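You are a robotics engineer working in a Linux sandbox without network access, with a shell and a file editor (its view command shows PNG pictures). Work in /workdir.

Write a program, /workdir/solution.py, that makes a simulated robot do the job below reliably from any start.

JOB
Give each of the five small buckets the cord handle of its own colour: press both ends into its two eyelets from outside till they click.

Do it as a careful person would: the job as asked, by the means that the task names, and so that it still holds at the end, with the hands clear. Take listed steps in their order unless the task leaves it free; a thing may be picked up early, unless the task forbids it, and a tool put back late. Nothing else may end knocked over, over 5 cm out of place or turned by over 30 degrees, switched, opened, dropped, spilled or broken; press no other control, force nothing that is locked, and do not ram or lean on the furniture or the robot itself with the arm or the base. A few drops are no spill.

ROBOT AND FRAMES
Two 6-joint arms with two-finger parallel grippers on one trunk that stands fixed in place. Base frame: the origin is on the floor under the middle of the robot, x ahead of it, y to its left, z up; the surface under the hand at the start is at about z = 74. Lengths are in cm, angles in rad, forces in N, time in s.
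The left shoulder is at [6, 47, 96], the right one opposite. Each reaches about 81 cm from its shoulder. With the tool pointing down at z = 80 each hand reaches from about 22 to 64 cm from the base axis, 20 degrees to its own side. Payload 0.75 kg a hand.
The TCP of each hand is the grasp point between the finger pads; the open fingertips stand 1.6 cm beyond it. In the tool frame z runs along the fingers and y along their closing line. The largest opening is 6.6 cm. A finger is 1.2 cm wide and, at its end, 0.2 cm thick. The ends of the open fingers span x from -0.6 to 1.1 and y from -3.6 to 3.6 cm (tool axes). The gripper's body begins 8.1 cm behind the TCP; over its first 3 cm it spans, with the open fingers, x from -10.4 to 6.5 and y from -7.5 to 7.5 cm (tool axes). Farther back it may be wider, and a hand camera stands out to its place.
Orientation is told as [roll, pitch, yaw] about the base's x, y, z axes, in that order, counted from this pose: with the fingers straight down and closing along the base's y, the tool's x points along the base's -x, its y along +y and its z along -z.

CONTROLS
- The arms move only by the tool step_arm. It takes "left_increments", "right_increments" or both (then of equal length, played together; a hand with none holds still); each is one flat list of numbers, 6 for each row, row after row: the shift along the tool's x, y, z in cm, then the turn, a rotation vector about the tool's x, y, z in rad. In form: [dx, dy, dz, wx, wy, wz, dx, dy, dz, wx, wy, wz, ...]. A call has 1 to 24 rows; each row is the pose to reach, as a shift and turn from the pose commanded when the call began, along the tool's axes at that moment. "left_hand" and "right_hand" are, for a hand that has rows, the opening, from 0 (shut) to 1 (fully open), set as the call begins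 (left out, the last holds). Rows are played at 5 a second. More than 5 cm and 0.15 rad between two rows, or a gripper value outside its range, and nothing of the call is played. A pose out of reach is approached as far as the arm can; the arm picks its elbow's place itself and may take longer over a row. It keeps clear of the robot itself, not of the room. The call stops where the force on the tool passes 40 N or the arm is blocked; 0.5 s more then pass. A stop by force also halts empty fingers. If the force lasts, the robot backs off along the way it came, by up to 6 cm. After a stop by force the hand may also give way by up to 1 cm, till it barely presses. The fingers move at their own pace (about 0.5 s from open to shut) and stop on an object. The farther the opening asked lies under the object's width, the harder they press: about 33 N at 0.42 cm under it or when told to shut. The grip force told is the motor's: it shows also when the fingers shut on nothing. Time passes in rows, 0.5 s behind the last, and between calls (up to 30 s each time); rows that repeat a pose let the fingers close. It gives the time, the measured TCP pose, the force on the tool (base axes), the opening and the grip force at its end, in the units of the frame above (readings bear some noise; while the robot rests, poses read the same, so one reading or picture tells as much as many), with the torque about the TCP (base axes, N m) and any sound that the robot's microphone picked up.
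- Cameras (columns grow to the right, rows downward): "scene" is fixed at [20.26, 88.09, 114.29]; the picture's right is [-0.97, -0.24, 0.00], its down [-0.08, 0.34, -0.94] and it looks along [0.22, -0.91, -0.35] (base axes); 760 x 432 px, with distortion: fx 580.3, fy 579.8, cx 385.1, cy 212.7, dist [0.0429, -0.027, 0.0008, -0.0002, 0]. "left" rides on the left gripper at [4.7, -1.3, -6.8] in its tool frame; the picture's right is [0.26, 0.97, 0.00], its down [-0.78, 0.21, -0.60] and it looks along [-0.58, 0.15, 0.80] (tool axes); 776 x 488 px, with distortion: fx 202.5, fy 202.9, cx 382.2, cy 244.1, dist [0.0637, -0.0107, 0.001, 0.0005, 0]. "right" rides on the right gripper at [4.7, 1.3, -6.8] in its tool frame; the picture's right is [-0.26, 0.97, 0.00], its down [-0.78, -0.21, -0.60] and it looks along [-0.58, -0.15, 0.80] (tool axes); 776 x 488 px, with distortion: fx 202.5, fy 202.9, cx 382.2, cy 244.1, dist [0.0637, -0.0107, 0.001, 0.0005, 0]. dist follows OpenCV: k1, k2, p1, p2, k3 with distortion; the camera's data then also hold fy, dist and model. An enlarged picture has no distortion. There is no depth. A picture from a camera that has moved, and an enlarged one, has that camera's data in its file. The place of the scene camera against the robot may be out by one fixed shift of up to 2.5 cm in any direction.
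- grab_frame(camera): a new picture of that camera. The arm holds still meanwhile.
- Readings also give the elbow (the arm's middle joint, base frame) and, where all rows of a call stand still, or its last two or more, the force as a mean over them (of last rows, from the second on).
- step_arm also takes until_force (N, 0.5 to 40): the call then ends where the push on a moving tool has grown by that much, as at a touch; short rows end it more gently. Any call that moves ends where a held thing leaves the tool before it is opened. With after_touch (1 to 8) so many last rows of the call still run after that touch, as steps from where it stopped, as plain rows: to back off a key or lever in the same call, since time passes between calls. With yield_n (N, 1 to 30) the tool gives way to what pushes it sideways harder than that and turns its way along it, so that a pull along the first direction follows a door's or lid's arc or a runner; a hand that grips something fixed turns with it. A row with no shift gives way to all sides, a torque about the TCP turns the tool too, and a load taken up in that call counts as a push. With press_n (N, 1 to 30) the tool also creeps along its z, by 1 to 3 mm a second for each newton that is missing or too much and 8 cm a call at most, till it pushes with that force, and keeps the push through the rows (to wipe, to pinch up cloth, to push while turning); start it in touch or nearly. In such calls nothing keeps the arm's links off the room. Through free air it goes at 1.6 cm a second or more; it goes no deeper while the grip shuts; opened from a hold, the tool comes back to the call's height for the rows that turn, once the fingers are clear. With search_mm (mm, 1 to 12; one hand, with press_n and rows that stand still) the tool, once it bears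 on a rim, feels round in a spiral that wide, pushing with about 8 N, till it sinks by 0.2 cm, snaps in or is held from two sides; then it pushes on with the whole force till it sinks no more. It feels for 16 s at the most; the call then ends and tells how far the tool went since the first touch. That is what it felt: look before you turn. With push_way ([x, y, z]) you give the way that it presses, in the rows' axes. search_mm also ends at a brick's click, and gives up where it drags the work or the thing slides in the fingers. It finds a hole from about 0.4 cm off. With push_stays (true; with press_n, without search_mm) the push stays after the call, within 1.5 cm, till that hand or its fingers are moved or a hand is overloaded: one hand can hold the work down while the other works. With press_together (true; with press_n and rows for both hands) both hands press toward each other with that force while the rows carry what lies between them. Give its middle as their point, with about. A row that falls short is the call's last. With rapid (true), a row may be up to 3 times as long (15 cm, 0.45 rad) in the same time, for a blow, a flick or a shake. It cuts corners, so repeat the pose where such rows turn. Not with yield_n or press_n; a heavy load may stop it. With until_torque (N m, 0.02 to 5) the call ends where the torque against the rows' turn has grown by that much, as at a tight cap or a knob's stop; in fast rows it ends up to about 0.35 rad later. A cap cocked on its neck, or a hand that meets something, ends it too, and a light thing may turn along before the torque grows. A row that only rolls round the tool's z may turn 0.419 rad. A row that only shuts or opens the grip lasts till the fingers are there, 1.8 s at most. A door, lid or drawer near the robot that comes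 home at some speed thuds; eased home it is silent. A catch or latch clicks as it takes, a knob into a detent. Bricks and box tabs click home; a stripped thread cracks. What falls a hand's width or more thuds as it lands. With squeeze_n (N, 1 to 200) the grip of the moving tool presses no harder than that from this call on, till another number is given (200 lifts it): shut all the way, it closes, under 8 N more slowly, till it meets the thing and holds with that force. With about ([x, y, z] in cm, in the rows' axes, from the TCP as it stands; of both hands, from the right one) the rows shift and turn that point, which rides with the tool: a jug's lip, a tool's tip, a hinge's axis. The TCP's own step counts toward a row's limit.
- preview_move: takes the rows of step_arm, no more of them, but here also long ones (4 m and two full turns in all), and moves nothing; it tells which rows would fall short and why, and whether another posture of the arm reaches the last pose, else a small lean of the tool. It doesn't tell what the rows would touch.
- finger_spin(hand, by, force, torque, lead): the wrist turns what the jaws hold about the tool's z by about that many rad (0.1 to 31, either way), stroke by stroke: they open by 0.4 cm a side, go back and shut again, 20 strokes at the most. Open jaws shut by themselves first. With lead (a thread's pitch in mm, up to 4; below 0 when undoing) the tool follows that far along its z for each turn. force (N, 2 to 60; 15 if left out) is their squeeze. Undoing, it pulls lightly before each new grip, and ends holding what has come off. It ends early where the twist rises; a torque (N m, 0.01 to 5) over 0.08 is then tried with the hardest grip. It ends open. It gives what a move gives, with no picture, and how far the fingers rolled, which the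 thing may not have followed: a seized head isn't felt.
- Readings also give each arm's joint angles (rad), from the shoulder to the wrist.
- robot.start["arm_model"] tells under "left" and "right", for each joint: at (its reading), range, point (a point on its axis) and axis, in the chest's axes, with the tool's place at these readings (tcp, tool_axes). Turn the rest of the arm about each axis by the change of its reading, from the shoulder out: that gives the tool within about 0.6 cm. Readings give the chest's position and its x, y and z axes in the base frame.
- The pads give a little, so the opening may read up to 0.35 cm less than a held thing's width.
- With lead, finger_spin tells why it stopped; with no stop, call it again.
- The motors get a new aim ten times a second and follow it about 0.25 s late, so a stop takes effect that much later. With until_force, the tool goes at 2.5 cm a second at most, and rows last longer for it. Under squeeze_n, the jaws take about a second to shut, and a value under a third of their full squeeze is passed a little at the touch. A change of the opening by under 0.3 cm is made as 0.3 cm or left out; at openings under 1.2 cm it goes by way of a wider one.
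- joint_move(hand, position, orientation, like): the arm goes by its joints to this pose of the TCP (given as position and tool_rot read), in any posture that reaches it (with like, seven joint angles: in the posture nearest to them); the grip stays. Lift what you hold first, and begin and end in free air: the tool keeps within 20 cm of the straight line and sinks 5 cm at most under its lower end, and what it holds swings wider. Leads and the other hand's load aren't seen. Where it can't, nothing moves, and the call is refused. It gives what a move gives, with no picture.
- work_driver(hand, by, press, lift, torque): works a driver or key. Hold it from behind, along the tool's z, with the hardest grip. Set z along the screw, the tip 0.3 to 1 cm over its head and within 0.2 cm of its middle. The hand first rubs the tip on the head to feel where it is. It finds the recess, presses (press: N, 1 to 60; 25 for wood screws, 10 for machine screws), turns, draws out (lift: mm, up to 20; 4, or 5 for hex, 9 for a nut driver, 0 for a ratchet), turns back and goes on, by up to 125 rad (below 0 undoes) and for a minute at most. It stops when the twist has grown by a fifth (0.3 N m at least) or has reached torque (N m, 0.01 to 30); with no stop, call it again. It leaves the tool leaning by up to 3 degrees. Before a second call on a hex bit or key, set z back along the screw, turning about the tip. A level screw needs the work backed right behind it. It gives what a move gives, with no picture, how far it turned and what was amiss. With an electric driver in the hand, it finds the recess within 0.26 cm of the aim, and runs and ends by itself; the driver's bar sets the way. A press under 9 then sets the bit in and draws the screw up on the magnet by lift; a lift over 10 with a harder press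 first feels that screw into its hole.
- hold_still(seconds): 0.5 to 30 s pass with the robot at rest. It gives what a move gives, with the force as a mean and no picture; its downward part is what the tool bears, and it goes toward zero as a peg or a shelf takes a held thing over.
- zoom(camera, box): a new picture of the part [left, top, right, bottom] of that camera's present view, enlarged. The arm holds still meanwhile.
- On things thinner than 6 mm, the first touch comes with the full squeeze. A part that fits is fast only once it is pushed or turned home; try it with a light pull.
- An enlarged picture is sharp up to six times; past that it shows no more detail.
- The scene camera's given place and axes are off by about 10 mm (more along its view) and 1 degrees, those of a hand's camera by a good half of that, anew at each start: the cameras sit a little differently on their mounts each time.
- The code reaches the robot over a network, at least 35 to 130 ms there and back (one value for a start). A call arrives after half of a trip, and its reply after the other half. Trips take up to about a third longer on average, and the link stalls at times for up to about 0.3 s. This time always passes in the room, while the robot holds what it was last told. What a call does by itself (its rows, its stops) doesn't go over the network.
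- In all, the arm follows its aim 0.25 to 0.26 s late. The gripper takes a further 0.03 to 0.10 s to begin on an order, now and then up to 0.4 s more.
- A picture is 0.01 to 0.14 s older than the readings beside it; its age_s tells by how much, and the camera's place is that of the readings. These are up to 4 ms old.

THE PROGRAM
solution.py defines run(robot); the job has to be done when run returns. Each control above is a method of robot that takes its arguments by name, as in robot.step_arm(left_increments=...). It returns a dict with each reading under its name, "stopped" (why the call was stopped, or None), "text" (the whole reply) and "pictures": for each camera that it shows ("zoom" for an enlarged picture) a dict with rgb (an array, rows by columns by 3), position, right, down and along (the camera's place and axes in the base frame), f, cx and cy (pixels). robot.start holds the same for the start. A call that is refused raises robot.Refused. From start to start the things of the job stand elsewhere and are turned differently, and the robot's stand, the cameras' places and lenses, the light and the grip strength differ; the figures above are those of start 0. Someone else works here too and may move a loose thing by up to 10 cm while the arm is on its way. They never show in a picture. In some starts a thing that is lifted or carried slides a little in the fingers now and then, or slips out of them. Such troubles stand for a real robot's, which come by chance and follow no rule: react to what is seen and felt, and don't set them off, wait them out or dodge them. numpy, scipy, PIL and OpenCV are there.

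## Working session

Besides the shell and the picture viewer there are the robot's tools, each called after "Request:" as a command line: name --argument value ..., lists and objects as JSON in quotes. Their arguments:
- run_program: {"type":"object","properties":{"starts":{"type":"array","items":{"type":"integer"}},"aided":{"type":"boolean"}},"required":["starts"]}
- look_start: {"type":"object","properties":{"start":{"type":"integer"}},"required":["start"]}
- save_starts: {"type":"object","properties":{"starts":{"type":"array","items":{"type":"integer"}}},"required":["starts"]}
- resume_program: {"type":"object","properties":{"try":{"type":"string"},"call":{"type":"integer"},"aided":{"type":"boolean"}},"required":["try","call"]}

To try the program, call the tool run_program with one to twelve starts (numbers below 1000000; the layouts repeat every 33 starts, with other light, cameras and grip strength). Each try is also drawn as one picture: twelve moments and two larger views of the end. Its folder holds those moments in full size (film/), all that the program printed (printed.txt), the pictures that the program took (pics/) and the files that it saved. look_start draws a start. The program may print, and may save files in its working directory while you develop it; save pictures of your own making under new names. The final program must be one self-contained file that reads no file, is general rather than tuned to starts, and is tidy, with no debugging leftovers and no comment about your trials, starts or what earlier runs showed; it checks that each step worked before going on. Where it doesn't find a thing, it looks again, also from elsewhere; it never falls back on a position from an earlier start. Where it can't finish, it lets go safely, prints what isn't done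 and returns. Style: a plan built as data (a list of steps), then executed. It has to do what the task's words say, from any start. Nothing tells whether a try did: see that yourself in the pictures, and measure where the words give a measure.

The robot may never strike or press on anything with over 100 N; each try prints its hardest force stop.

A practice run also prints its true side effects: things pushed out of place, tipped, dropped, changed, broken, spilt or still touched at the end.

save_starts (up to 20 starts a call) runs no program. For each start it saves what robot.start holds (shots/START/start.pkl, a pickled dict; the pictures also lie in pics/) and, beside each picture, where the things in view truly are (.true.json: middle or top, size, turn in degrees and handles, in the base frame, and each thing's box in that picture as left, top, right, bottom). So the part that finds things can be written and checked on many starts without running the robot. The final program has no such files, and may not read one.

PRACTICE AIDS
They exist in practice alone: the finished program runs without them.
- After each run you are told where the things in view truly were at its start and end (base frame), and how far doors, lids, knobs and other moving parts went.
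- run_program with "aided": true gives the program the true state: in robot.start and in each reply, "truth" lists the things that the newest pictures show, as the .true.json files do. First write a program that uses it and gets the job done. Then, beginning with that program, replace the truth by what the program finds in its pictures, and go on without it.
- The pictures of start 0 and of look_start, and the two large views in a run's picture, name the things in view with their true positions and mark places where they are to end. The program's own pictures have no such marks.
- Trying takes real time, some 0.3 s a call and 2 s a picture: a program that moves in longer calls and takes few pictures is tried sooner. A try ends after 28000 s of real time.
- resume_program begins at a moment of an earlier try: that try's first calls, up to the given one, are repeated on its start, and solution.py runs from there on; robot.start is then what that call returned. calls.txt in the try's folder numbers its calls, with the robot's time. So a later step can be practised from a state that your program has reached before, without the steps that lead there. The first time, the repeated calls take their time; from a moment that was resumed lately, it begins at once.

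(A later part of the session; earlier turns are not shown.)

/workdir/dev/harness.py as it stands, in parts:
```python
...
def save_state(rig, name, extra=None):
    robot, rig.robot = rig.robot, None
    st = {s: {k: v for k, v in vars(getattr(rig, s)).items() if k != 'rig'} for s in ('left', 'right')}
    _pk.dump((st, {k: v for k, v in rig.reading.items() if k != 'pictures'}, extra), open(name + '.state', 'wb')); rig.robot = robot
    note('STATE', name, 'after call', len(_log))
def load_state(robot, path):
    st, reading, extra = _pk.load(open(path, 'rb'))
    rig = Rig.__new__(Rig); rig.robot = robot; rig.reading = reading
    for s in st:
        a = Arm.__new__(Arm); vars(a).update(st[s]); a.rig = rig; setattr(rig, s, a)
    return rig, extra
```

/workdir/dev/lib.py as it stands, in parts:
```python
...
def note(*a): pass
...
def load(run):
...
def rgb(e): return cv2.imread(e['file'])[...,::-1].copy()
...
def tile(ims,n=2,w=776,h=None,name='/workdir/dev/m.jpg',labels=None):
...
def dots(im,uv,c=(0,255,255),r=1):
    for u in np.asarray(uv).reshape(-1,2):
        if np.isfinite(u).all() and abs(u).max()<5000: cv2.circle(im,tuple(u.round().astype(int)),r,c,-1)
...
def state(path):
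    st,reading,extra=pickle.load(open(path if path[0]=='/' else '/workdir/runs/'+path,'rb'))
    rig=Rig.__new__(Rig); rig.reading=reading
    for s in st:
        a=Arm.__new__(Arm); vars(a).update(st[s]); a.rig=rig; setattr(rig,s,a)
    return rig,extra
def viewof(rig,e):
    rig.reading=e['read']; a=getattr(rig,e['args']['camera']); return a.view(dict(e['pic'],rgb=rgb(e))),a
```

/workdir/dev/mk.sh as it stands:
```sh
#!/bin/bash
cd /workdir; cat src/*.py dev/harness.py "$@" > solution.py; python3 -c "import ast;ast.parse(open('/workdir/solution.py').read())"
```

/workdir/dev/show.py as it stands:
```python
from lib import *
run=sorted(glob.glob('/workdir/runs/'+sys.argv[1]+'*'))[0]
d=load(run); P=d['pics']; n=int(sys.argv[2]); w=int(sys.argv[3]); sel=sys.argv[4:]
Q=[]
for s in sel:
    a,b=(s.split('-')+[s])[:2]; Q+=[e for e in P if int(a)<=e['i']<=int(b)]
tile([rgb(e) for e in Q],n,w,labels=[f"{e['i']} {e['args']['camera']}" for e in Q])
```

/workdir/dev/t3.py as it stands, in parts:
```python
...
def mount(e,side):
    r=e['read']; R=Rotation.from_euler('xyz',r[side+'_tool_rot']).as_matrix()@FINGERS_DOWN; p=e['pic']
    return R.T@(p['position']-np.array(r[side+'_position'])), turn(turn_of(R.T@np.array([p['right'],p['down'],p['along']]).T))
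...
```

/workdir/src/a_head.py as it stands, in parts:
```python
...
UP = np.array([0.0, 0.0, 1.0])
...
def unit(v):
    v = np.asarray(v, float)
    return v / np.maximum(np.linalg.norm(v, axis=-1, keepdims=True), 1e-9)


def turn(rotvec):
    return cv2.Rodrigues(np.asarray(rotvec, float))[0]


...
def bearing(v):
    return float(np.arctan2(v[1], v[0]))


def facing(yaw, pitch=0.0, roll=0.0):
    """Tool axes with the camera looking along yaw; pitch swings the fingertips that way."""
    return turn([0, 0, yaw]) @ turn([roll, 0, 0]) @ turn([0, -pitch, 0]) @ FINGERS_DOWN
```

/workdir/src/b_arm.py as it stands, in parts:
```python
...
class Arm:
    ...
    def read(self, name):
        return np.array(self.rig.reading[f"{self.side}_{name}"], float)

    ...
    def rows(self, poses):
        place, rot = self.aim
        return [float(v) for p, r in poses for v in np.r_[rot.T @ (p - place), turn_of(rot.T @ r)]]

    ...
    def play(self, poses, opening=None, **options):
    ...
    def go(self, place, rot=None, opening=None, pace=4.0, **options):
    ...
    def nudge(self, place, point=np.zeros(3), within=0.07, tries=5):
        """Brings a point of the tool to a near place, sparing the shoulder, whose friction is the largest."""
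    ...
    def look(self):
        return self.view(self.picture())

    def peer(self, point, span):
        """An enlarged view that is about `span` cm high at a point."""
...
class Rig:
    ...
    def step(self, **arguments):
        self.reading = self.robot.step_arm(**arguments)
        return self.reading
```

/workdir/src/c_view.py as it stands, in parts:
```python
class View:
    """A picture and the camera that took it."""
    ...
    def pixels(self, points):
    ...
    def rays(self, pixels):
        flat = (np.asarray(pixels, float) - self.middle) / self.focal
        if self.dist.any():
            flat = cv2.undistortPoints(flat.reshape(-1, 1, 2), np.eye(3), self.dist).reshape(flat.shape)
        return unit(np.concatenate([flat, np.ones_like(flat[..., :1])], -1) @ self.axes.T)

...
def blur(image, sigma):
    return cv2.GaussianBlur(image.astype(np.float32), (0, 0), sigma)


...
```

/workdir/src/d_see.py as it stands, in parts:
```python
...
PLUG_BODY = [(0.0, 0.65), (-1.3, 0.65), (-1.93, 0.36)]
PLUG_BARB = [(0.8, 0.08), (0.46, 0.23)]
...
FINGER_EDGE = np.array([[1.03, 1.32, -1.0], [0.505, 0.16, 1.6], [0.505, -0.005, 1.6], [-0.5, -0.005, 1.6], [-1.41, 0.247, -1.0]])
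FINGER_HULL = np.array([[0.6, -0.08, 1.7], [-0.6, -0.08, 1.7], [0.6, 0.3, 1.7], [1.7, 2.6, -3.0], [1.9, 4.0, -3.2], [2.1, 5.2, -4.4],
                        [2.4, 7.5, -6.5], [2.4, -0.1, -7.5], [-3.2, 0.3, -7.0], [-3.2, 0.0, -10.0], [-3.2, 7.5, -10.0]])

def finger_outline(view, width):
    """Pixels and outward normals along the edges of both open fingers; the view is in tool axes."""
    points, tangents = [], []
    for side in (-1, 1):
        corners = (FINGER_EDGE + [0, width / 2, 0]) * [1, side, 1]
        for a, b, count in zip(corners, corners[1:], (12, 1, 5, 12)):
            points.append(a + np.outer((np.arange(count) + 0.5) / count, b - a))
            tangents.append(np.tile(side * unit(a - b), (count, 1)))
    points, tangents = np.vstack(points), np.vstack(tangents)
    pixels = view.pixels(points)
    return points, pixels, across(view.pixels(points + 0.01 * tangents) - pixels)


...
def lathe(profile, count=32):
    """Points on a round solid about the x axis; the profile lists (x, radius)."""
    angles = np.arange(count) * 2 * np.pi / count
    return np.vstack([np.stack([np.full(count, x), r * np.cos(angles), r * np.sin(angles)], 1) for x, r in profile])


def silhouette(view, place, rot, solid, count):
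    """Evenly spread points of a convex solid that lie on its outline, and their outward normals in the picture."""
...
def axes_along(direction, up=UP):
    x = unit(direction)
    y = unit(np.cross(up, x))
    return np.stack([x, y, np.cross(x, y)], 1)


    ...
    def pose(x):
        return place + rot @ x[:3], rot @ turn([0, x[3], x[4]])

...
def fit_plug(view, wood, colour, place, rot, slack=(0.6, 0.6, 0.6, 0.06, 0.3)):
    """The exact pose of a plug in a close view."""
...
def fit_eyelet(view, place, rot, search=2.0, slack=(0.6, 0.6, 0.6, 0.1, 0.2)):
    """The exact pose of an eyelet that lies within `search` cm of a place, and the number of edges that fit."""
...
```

View /workdir/dev/m.jpg

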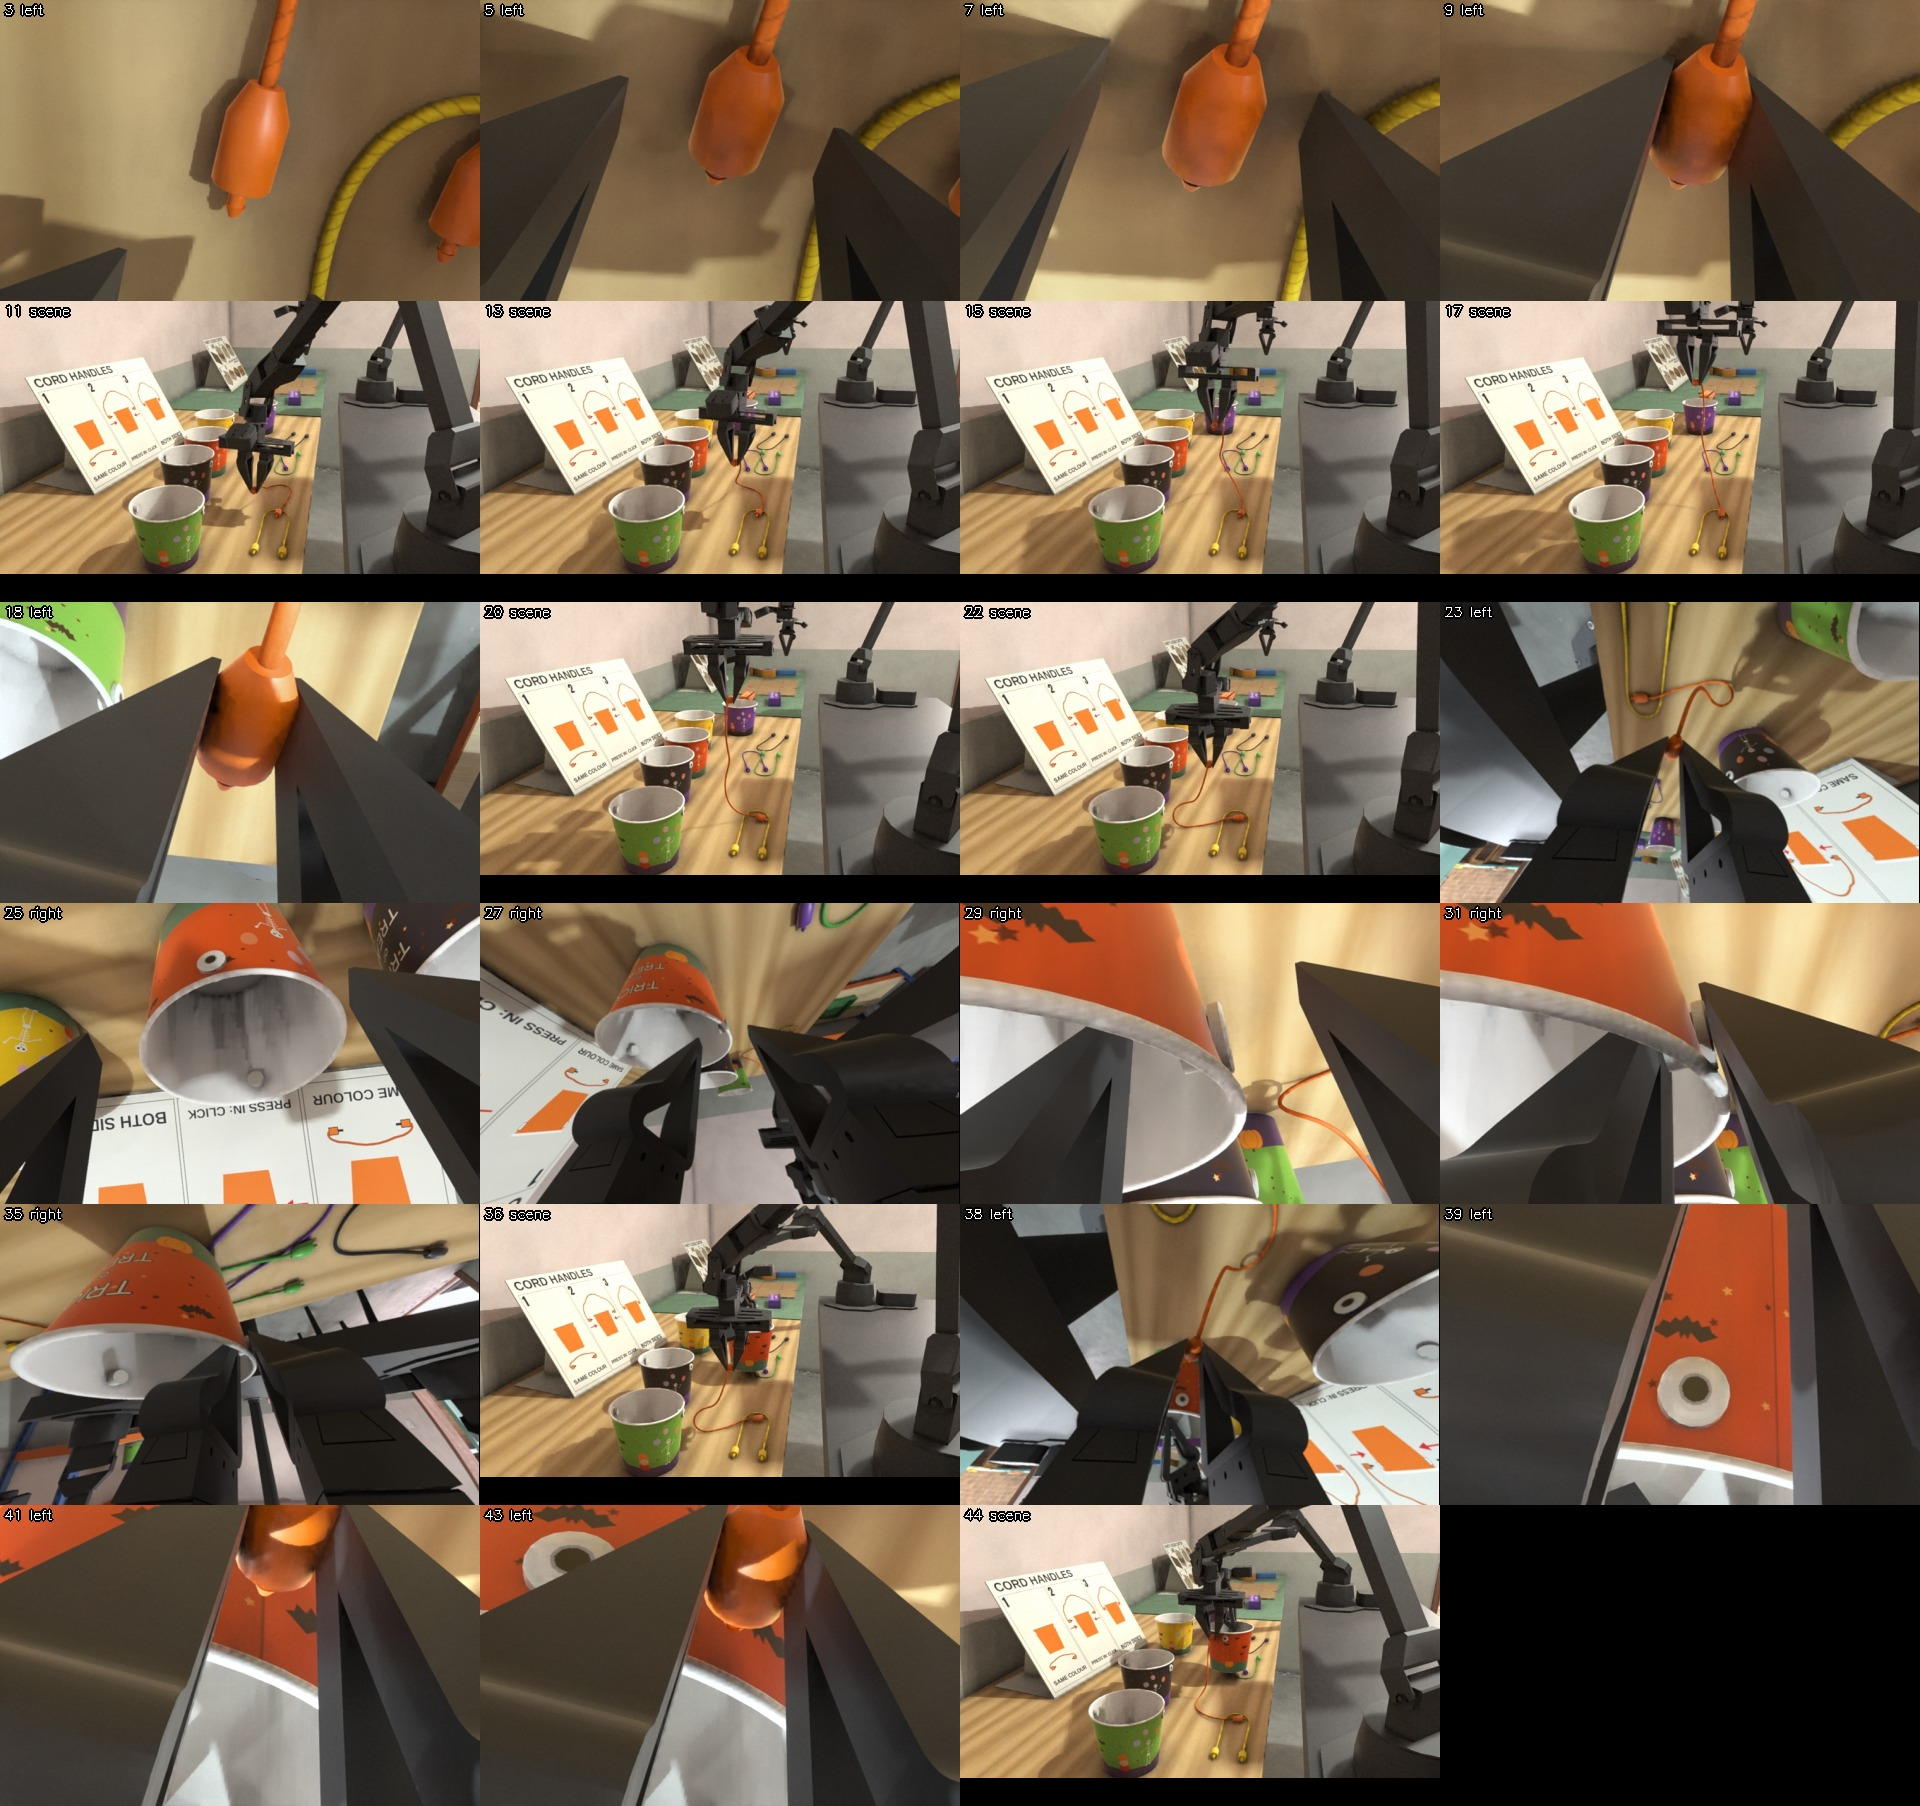

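```bash
cd /workdir/dev; cat > t10.py <<'E'
from lib import *
d=load('010_start0'); rig,ex=state('010_start0/s3.state')
P={e['i']:e for e in d['pics']}
ims=[]
for i in (38,39,41):
    v,a=viewof(rig,P[i]); im=rgb(P[i]); im[v.hidden>0]//=2; im[v.hidden>0,2]+=60
    e=np.array([35,6,85.7]); dots(im,v.pixels(e+lathe([(0,.685)])@turn([0,0,1.57]).T),r=2); ims.append(im)
    print(v.size,v.focal)
tile(ims,3,500)
E
python3 t10.py
```

```text
[776 488] [202.5 202.9]
[776 487] [1125.8 1125.8]
[776 487] [1120.1 1120.1]
```

View /workdir/dev/m.jpg

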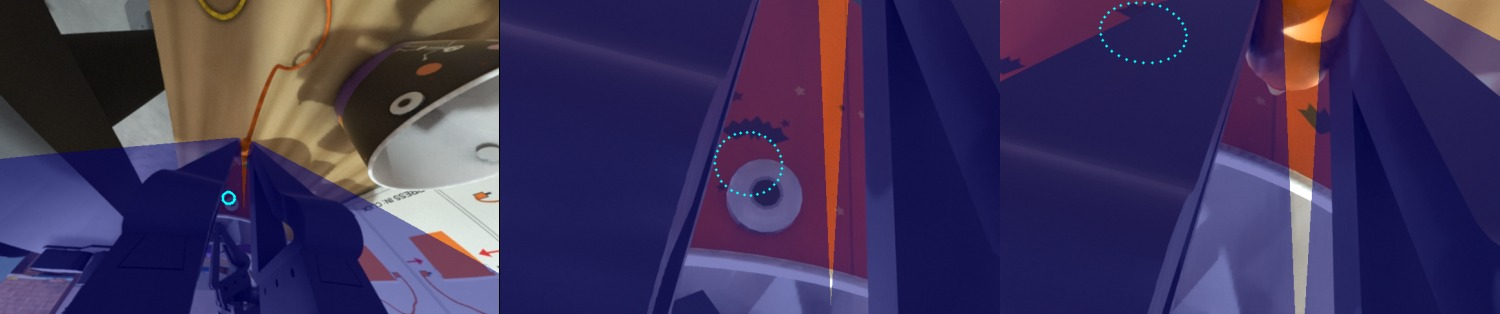

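```bash
cd /workdir/dev; cat > t10.py <<'E'
from lib import *
d=load('010_start0'); rig,ex=state('010_start0/s3.state')
P={e['i']:e for e in d['pics']}
print(rig.left.mount[0],rig.right.mount[0])
for i in (18,39,41):
    e=P[i]; a=rig.left; v=View(dict(e['pic'],rgb=rgb(e)),*a.mount); im=blur(v.rgb,1)
    br=im.max(2)>100
    for row in range(10,487,60):
        if i==18 and row<320: continue
        if i==41 and row<170: continue
        xs=np.where(br[row,200:650])[0]+200
        if len(xs)<5: continue
        r=v.rays(np.array([[xs[0],row],[xs[-1],row]],float))
        # left: plane x=0.505+0.202*(1.6-z); right: plane x=-0.5-0.35*(1.6-z)
        n1=np.array([1,0,.202]); n2=np.array([1,0,-.35])
        p=v.place+r[0]*((.505+.202*1.6-v.place@n1)/(r[0]@n1)); q=v.place+r[1]*((-.5-.35*1.6-v.place@n2)/(r[1]@n2))
        print(i,row,xs[0],xs[-1],p+[0,.56,0],q-[0,.56,0])
ims=[]
for i in (38,23): ims.append(rgb(P[i])[190:488,230:530])
ims.append(rgb(P[35])[190:488,230:530])
tile(ims,3,500,500)
E
python3 t10.py
```

```text
[ 5.534 -1.35  -7.394] [ 5.059  0.675 -7.543]
18 370 268 447 [ 1.47  -0.49  -3.177] [-1.089  0.159 -0.082]
18 430 249 447 [ 1.578 -0.543 -3.711] [-1.28   0.203 -0.628]
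39 10 388 561 [ 1.412 -0.471 -2.889] [-0.993  0.133  0.19 ]
39 70 368 563 [ 1.529 -0.532 -3.467] [-1.187  0.196 -0.364]
39 130 319 564 [ 1.634 -0.709 -3.987] [-1.37   0.246 -0.885]
39 190 316 566 [ 1.711 -0.674 -4.373] [-1.541  0.302 -1.374]
39 250 297 567 [ 1.782 -0.704 -4.722] [-1.702  0.346 -1.835]
39 310 278 608 [ 1.843 -0.73  -5.025] [-1.838  0.71  -2.224]
39 370 261 611 [ 1.897 -0.746 -5.29 ] [-1.983  0.757 -2.638]
39 430 243 614 [ 1.944 -0.763 -5.524] [-2.12   0.801 -3.03 ]
41 190 337 480 [ 1.426 -0.481 -2.957] [-1.037 -0.153  0.067]
41 250 317 514 [ 1.541 -0.54  -3.527] [-1.208  0.204 -0.424]
41 310 288 515 [ 1.639 -0.629 -4.014] [-1.39   0.254 -0.944]
41 370 265 516 [ 1.721 -0.68  -4.419] [-1.562  0.301 -1.433]
41 430 246 518 [ 1.79  -0.709 -4.763] [-1.722  0.354 -1.892]
```

View /workdir/dev/m.jpg

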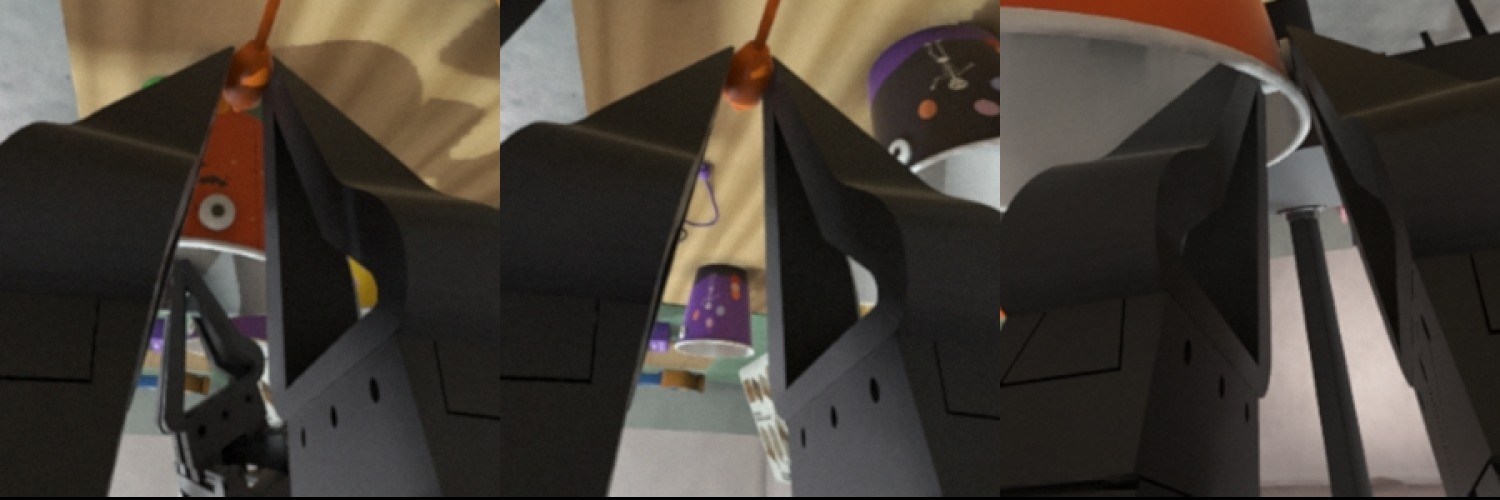

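```bash
cd /workdir; python3 - <<'E'
s=open('src/d_see.py').read()
a=s.index('FINGER_HULL ='); b=s.index('def finger_outline')
s=s[:a]+'''FINGER_HULL = np.array([[0.56, -0.04, 1.66], [-0.56, -0.04, 1.66], [0.56, 0.25, 1.66], [1.7, 2.6, -3.0], [1.9, 4.0, -3.2], [2.1, 5.2, -4.4],
                        [2.4, 7.5, -6.5], [2.4, 0.88, -7.5], [-3.3, 0.75, -6.3], [-3.3, 1.1, -10.0], [-3.3, 7.5, -10.0]])


'''+s[b:]
open('src/d_see.py','w').write(s)
E
cd dev; cat > t10.py <<'E'
from lib import *
d=load('010_start0'); rig,ex=state('010_start0/s3.state')
P={e['i']:e for e in d['pics']}
ims=[]
for i in (38,39,41):
    v,a=viewof(rig,P[i]); im=rgb(P[i]); im[v.hidden>0,2]+=60
    e=np.array([35,6,85.7]); e,Q,n=fit_eyelet(v,e,turn([0,0,1.57])); print(e,Q[:,0],n); dots(im,v.pixels(e+lathe([(0,.685),(0,.254)])@Q.T),r=2); ims.append(im)
for i in (7,9,18):
    v,a=viewof(rig,P[i]); im=rgb(P[i]); im[v.hidden>0,2]+=60; p,r=a.pose
    q,Q,n=fit_plug(v,a.wood,'orange',p+r@[-.9,0,1.2],r@axes_along([-1,0,.12],-UP),(.6,.6,.6,.15,.05)); print(r.T@(q-p),r.T@Q[:,0],n);
    dots(im,v.pixels(q+silhouette(v,q,Q,lathe(PLUG_BODY),48)[0]@Q.T),r=2);dots(im,v.pixels(q+silhouette(v,q,Q,lathe(PLUG_BARB),16)[0]@Q.T),r=2); ims.append(im)
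tile(ims,3,560)
E
python3 t10.py; head -3 ../runs/010_start0/calls.txt;  tail -3 ../runs/010_start0/calls.txt
```

```text
[35.304  7.084 86.81 ] [-0.004  1.    -0.014] 46
[35.285  7.051 86.779] [ 0.012  0.998 -0.055] 46
[36.857  6.837 86.187] [0.001 0.996 0.084] 6
[-0.933  0.129  1.333] [-0.992 -0.001  0.123] 48
[-0.923  0.01   1.28 ] [-0.989 -0.008  0.148] 21
[-1.657  0.247  2.484] [-0.994 -0.016 -0.105] 17
1 1.8 s step_arm
2 3.9 s step_arm
3 5.3 s step_arm
74 94.8 s step_arm
75 95.0 s zoom
76 95.3 s grab_frame
```

View /workdir/dev/m.jpg

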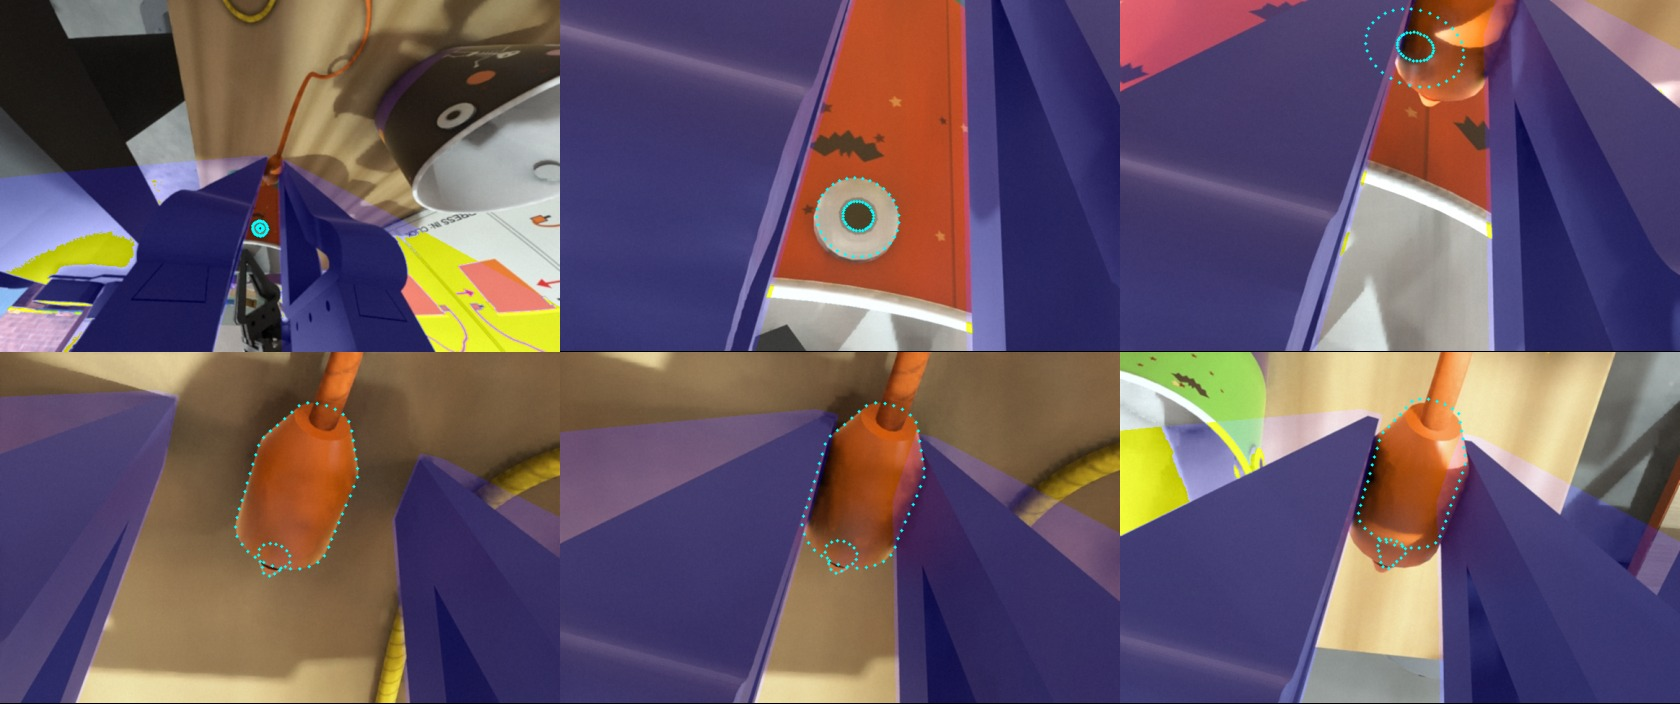

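```bash
cd /workdir; cat > dev/e3.py <<'E'
def _main(robot):
    rig,(e,Q,held)=load_state(robot,'/workdir/runs/010_start0/s3.state'); L,R=rig.left,rig.right
    held=np.array([-.92,0,1.28]); ax=unit([-.99,0,.14]); tip=held+.8*ax
    e=np.array([35.285,7.051,86.779]); Q=turn([0,0,1.57])
    for d in (2,.6):
        rot=facing(bearing(-Q[:,0]),.14); L.go(e+Q[:,0]*d-rot@tip,rot); v=L.peer(e,4); e,_,n=fit_eyelet(v,e,Q,.8); p,r=L.pose; note('eye',e,_[:,0],n,Q.T@(e-p-r@tip))
    L.nudge(e+Q[:,0]*.4,tip); v=L.peer(e,4); e2,_,n=fit_eyelet(v,e,Q,.5); p,r=L.pose; note('eye',e2,_[:,0],n,Q.T@(e2-p-r@tip))
    save_state(rig,'s4',(e,Q,held))
    r0=R.pose[0]
    for k in range(9):
        p,r=L.aim; rep=L.play([(p-Q[:,0]*.4,r)]); p,r=L.pose
        note(Q.T@(e-p-r@tip),'F',L.read('contact_force'),R.read('contact_force'),'R moved',R.pose[0]-r0,L.width,R.width,rep['stopped'],{k:v for k,v in rep.items() if 'sound' in k or 'hear' in k})
        L.peer(e,4)
        if 'click' in rep['text']: note(rep['text']); break
    R.look(); robot.grab_frame(camera='scene')
    save_state(rig,'s5',(e,Q,held))
E
dev/mk.sh dev/e3.py
```

```text
(no output)
```

Request:
resume_program --try "010_start0" --call 71

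```text
start 0: the program ran to its end; ended at 108 s after 28 calls; force stops 0; side effects: treat orange is still touched; cord orange b is still touched; picture: runs/011_start0/film.png
truly, at the start (base frame, cm): cord handle middle [31.6, -5.0, 74.3]; cord end middle [29.0, -13.3, 74.6], turned -2.0 degrees; cord end middle [33.6, -13.5, 74.6], turned 178.0 degrees; cord handle middle [32.6, -22.9, 74.3]; cord end middle [27.8, -30.1, 74.6], turned -16.0 degrees; cord end middle [32.3, -31.6, 74.6], turned 160.0 degrees; cord handle middle [31.4, 12.8, 74.3]; cord end middle [30.3, 21.5, 74.6], turned -6.0 degrees; cord end middle [35.0, 20.8, 74.6], turned 169.0 degrees; cord handle middle [30.3, 25.8, 74.3]; cord end middle [27.6, 34.1, 74.6], turned 4.0 degrees; cord end middle [32.4, 34.3, 74.6], turned 179.0 degrees; cord handle middle [36.1, -9.4, 74.3]; cord end middle [31.4, -2.0, 74.6], turned 18.0 degrees; cord end middle [36.1, -0.6, 74.6], turned -166.0 degrees; small bucket middle [51.1, 17.9, 79.4], turned -99.0 degrees
truly, at the end (base frame, cm): cord handle middle [31.6, -5.0, 74.3]; cord end middle [29.0, -13.3, 74.6], turned -2.0 degrees; cord end middle [33.6, -13.5, 74.6], turned 178.0 degrees; cord handle middle [32.6, -22.9, 74.3]; cord end middle [27.8, -30.1, 74.6], turned -16.0 degrees; cord end middle [32.3, -31.6, 74.6], turned 160.0 degrees; cord handle middle [36.4, 15.7, 78.1]; cord end middle [29.8, 21.9, 74.6], turned 114.0 degrees; cord end middle [36.2, 6.5, 87.0], turned 10.0 degrees; cord handle middle [30.3, 25.8, 74.3]; cord end middle [27.6, 34.1, 74.6], turned 3.0 degrees; cord end middle [32.5, 34.3, 74.6], turned -179.0 degrees; cord handle middle [36.1, -9.4, 74.3]; cord end middle [31.4, -2.0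, 74.6], turned 18.0 degrees; cord end middle [36.1, -0.6, 74.6], turned -166.0 degrees; small bucket middle [36.5, -0.7, 82.0], turned -1.0 degrees
```

```bash
cd /workdir; cat runs/011_start0/log.txt; cd dev; python3 show.py 011 4 400 1-200
```

```text
[1] go left [35.3 10.9 87.9] err [-0.01  0.05 -0.22] F [-2.9  3.2  0. ] w 1.12
[2] eye [35.304  6.732 86.622] [ 0.006  0.999 -0.051] 41 [-2.366 -0.037  0.063]
[3] go left [35.3  9.2 87.8] err [ 0.05  0.03 -0.16] F [-2.5  3.5 -0.2] w 1.12
[4] eye [35.312  6.572 86.637] [ 0.007  0.999 -0.051] 39 [-0.786  0.04   0.177]
[4] nudge [-0.04 -0.39  0.18]
[5] nudge [-0.11  0.03 -0.1 ]
[6] nudge [-0.07  0.02 -0.08]
[7] nudge [ 0.04 -0.03  0.03]
[8] eye [35.331  6.536 86.655] [ 0.01   0.998 -0.057] 36 [-0.465 -0.057  0.048]
[8] STATE s4 after call 8
[9] [-0.176 -0.145 -0.175] F [-2.4  3.  -0.1] [-3.3 -3.9  0.5] R moved [-0.   -0.   -0.01] 1.12 0.9 None {}
[11] [ 0.257 -0.08  -0.428] F [-1.7  4.   0.3] [-2.8 -2.5  0.2] R moved [ 0.02   0.021 -0.01 ] 1.12 0.9 None {}
[13] [ 0.682 -0.118 -0.412] F [-2.5  3.3  0.2] [-1.7 -2.5  0.5] R moved [ 0.03   0.021 -0.02 ] 1.12 0.9 None {}
[15] [ 0.999 -0.023 -0.387] F [-4.   5.  -1.7] [-2.9 -3.5  1.6] R moved [ 0.07  -0.018 -0.029] 1.12 0.9 None {}
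[17] [ 1.145  0.171 -0.35 ] F [-3.   7.1 -0.1] [-2.2 -5.1  0.2] R moved [ 0.232 -0.169 -0.077] 1.12 0.9 None {}
[19] [ 1.309  0.28  -0.261] F [-3.1  8.9  0.9] [-2.1 -7.2 -0.2] R moved [ 0.356 -0.319 -0.101] 1.12 0.9 None {}
[21] [ 1.483  0.438 -0.171] F [-2.2 10.3 -0.5] [-2.  -8.  -0.3] R moved [ 0.498 -0.499 -0.148] 1.12 0.9 None {}
[23] [ 1.667  0.609 -0.123] F [-3.  11.7  0. ] [-0.8 -9.9 -0.2] R moved [ 0.663 -0.678 -0.142] 1.12 0.9 None {}
[25] [ 1.849  0.742 -0.05 ] F [-3.5 14.8  1.6] [ -1.1 -11.3   0.2] R moved [ 0.816 -0.87  -0.197] 1.12 0.9 None {}
[28] STATE s5 after call 28
```

View /workdir/dev/m.jpg

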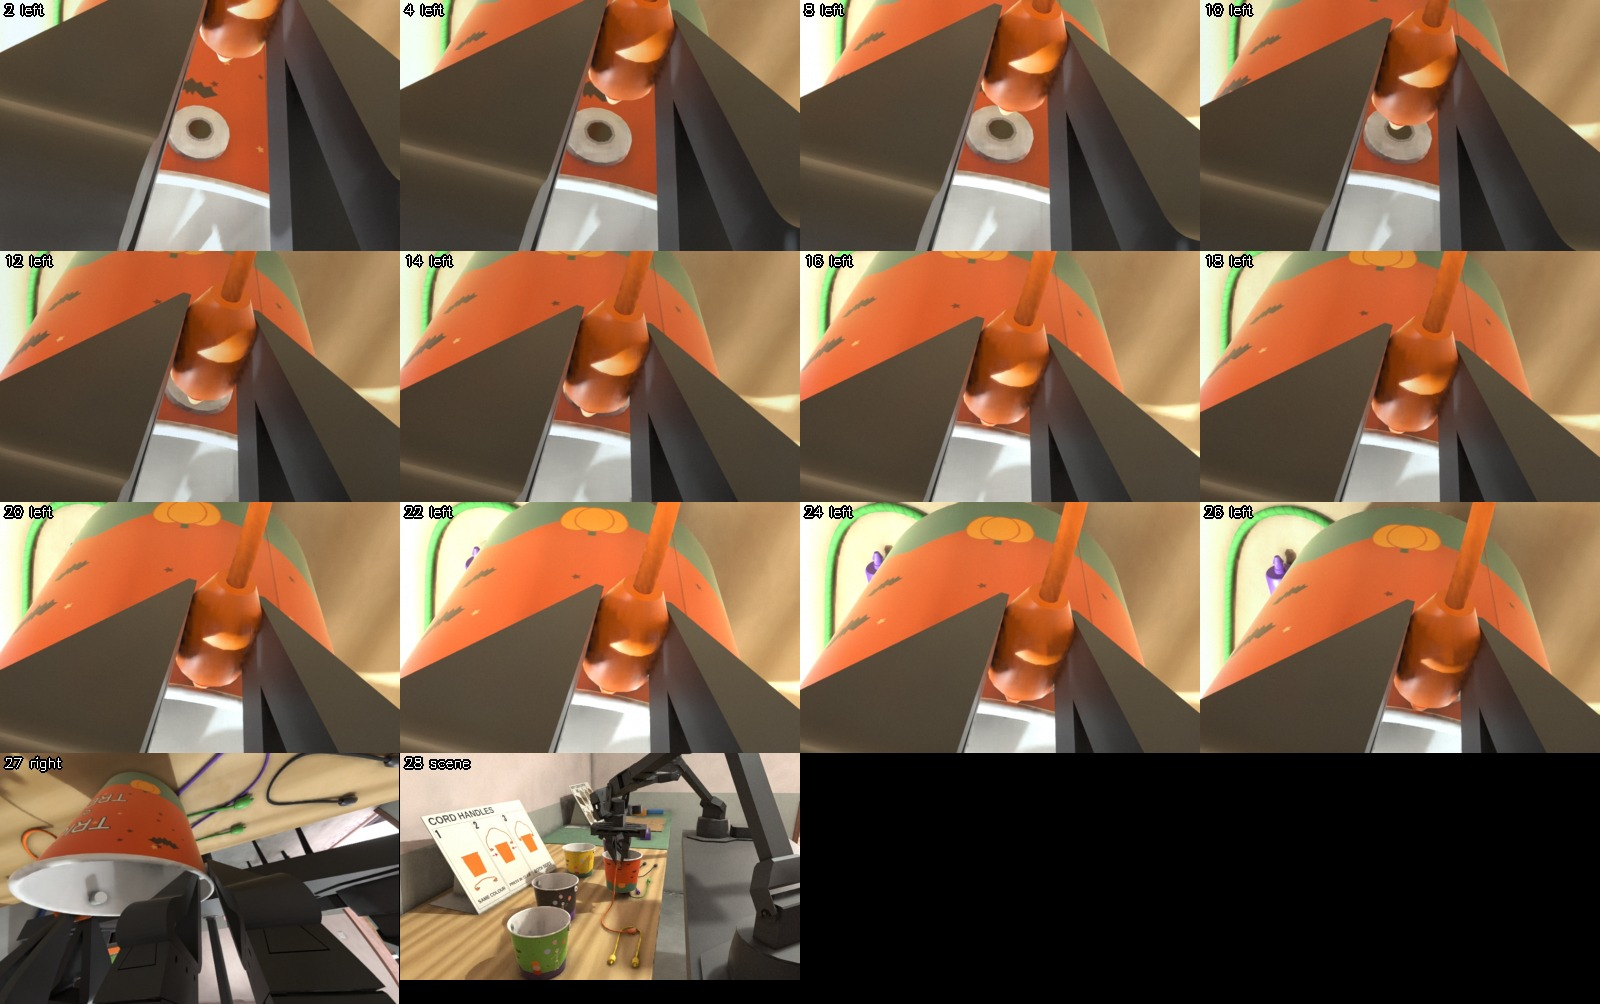

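```bash
cd /workdir; cat > dev/e3.py <<'E'
def _main(robot):
    rig,(e,Q,held)=load_state(robot,'/workdir/runs/011_start0/s4.state'); L,R=rig.left,rig.right
    held=np.array([-.92,0,1.28]); ax=unit([-.99,0,.14]); tip=held+.8*ax
    e=np.array([35.331,6.536,86.655])
    for d in (.15,-.25,-.7):
        L.nudge(e+Q[:,0]*d,tip,tries=3 if d>0 else 1); L.peer(e,4); p,r=L.pose; note(Q.T@(e-p-r@tip))
    r0=R.pose[0]
    save_state(rig,'s5',(e,Q,held))
    for k in range(11):
        p,r=L.aim; p2,r2=R.aim
        a=[(p-Q[:,0]*.3-[.25,0,0],r)]; b=[(p2+Q[:,0]*.3-[.25,0,0],r2)]
        rep=rig.step(left_increments=L.rows(a),right_increments=R.rows(b)); L.aim=a[0]; R.aim=b[0]; p,r=L.pose
        note(Q.T@(e-p-r@tip),'F',L.read('contact_force'),R.read('contact_force'),'R moved',R.pose[0]-r0,L.width,R.width,rep['stopped'],{k:v for k,v in rep.items() if 'sound' in k or 'hear' in k})
        if k%2==0: L.peer(e,4)
        if 'click' in rep['text']: note(rep['text']); break
    L.peer(e,4); R.look(); robot.grab_frame(camera='scene')
    save_state(rig,'s6',(e,Q,held))
E
dev/mk.sh dev/e3.py
```

```text
(no output)
```

Request:
resume_program --try "011_start0" --call 79

```text
start 0: the program ran to its end; ended at 114 s after 28 calls; force stops 1, the hardest at 40 N; side effects: treat orange is still touched; cord orange b is still touched; picture: runs/012_start0/film.png
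truly, at the start (base frame, cm): cord handle middle [31.6, -5.0, 74.3]; cord end middle [29.0, -13.3, 74.6], turned -2.0 degrees; cord end middle [33.6, -13.5, 74.6], turned 178.0 degrees; cord handle middle [32.6, -22.9, 74.3]; cord end middle [27.8, -30.1, 74.6], turned -16.0 degrees; cord end middle [32.3, -31.6, 74.6], turned 160.0 degrees; cord handle middle [31.4, 12.8, 74.3]; cord end middle [30.3, 21.5, 74.6], turned -6.0 degrees; cord end middle [35.0, 20.8, 74.6], turned 169.0 degrees; cord handle middle [30.3, 25.8, 74.3]; cord end middle [27.6, 34.1, 74.6], turned 4.0 degrees; cord end middle [32.4, 34.3, 74.6], turned 179.0 degrees; cord handle middle [36.1, -9.4, 74.3]; cord end middle [31.4, -2.0, 74.6], turned 18.0 degrees; cord end middle [36.1, -0.6, 74.6], turned -166.0 degrees; small bucket middle [51.1, 17.9, 79.4], turned -99.0 degrees
truly, at the end (base frame, cm): cord handle middle [31.6, -5.0, 74.3]; cord end middle [29.0, -13.3, 74.6], turned -2.0 degrees; cord end middle [33.6, -13.5, 74.6], turned 178.0 degrees; cord handle middle [32.6, -22.9, 74.3]; cord end middle [27.8, -30.1, 74.6], turned -16.0 degrees; cord end middle [32.3, -31.6, 74.6], turned 160.0 degrees; cord handle middle [36.1, 16.2, 77.9]; cord end middle [29.8, 21.9, 74.6], turned 114.0 degrees; cord end middle [35.1, 7.5, 86.5], turned 8.0 degrees; cord handle middle [30.3, 25.8, 74.3]; cord end middle [27.6, 34.1, 74.6], turned 3.0 degrees; cord end middle [32.5, 34.3, 74.6], turned -179.0 degrees; cord handle middle [36.1, -9.4, 74.3]; cord end middle [31.4, -2.0, 74.6], turned 18.0 degrees; small bucket middle [35.6, 0.7, 81.6], turned 0.0 degrees; small bucket middle [51.1, 17.9, 79.4], turned -99.0 degrees
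```

```bash
cd /workdir; cat runs/012_start0/log.txt; cd dev; python3 show.py 012 4 400 1-200
```

```text
[0] nudge [ 0.06 -0.31  0.05]
[1] nudge [ 0.17 -0.04  0.01]
[2] nudge [ 0.09 -0.01 -0.04]
[4] [-0.132 -0.044 -0.06 ]
[4] nudge [ 0.04 -0.38 -0.06]
[6] [ 0.325  0.034 -0.121]
[6] nudge [-0.03 -0.37 -0.12]
[8] [ 0.73   0.111 -0.109]
[8] STATE s5 after call 8
[9] [ 0.92  -0.123 -0.072] F [ 0.4 -0.1  0.1] [-3.  -3.6  1.3] R moved [-0.059  0.04  -0.009] 1.12 0.9 None {}
[11] [ 0.903 -0.101 -0.041] F [ 0.   4.3 -0.3] [-4.4 -8.3  0.3] R moved [-0.079  0.1   -0.009] 1.12 0.9 None {}
[12] [ 0.897 -0.156 -0.012] F [-0.5  6.9 -0.1] [ -5.6 -11.9  -0.2] R moved [-0.117  0.121 -0.105] 1.12 0.9 None {}
[14] [ 0.819 -0.242  0.011] F [-1.8 12.5  1.3] [ -5.9 -14.4   0.6] R moved [-0.217  0.2   -0.224] 1.12 0.86 None {}
[15] [ 0.791 -0.293  0.073] F [-1.4 15.8  0.4] [ -6.7 -16.7  -1.4] R moved [-0.277  0.259 -0.411] 1.12 0.86 None {}
[17] [ 0.83  -0.356  0.209] F [-2.1 18.8  0. ] [ -7.4 -19.7   0. ] R moved [-0.312  0.208 -0.524] 1.12 0.86 None {}
[18] [ 0.842 -0.352  0.222] F [-1.4 20.5  0.4] [ -7.3 -23.5  -0.7] R moved [-0.304  0.269 -0.704] 1.12 0.86 None {}
[20] [ 0.864 -0.376  0.343] F [-2.1 22.9  1.7] [ -6.4 -25.9  -2.2] R moved [-0.323  0.279 -0.821] 1.12 0.86 None {}
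[21] [ 0.839 -0.375  0.361] F [-2.  28.5  3.6] [ -5.8 -30.5  -2.9] R moved [-0.282  0.309 -0.919] 1.12 0.86 None {}
[23] [ 0.852 -0.337  0.392] F [-3.  34.7  2.1] [ -5.  -35.5  -2.1] R moved [-0.231  0.332 -0.986] 1.12 0.86 None {}
[24] [ 0.848 -0.333  0.419] F [ 2.  -0.7  1.5] [-0.8 -2.8  0. ] R moved [-0.12   0.305 -1.043] 1.12 0.86 stopped in row 1 (right hand): the force on the tool passed its limit at 40 N (the readings are from after the stop) (hand on the other arm); the commanded pose is now the measured one {}
[28] STATE s6 after call 28
```

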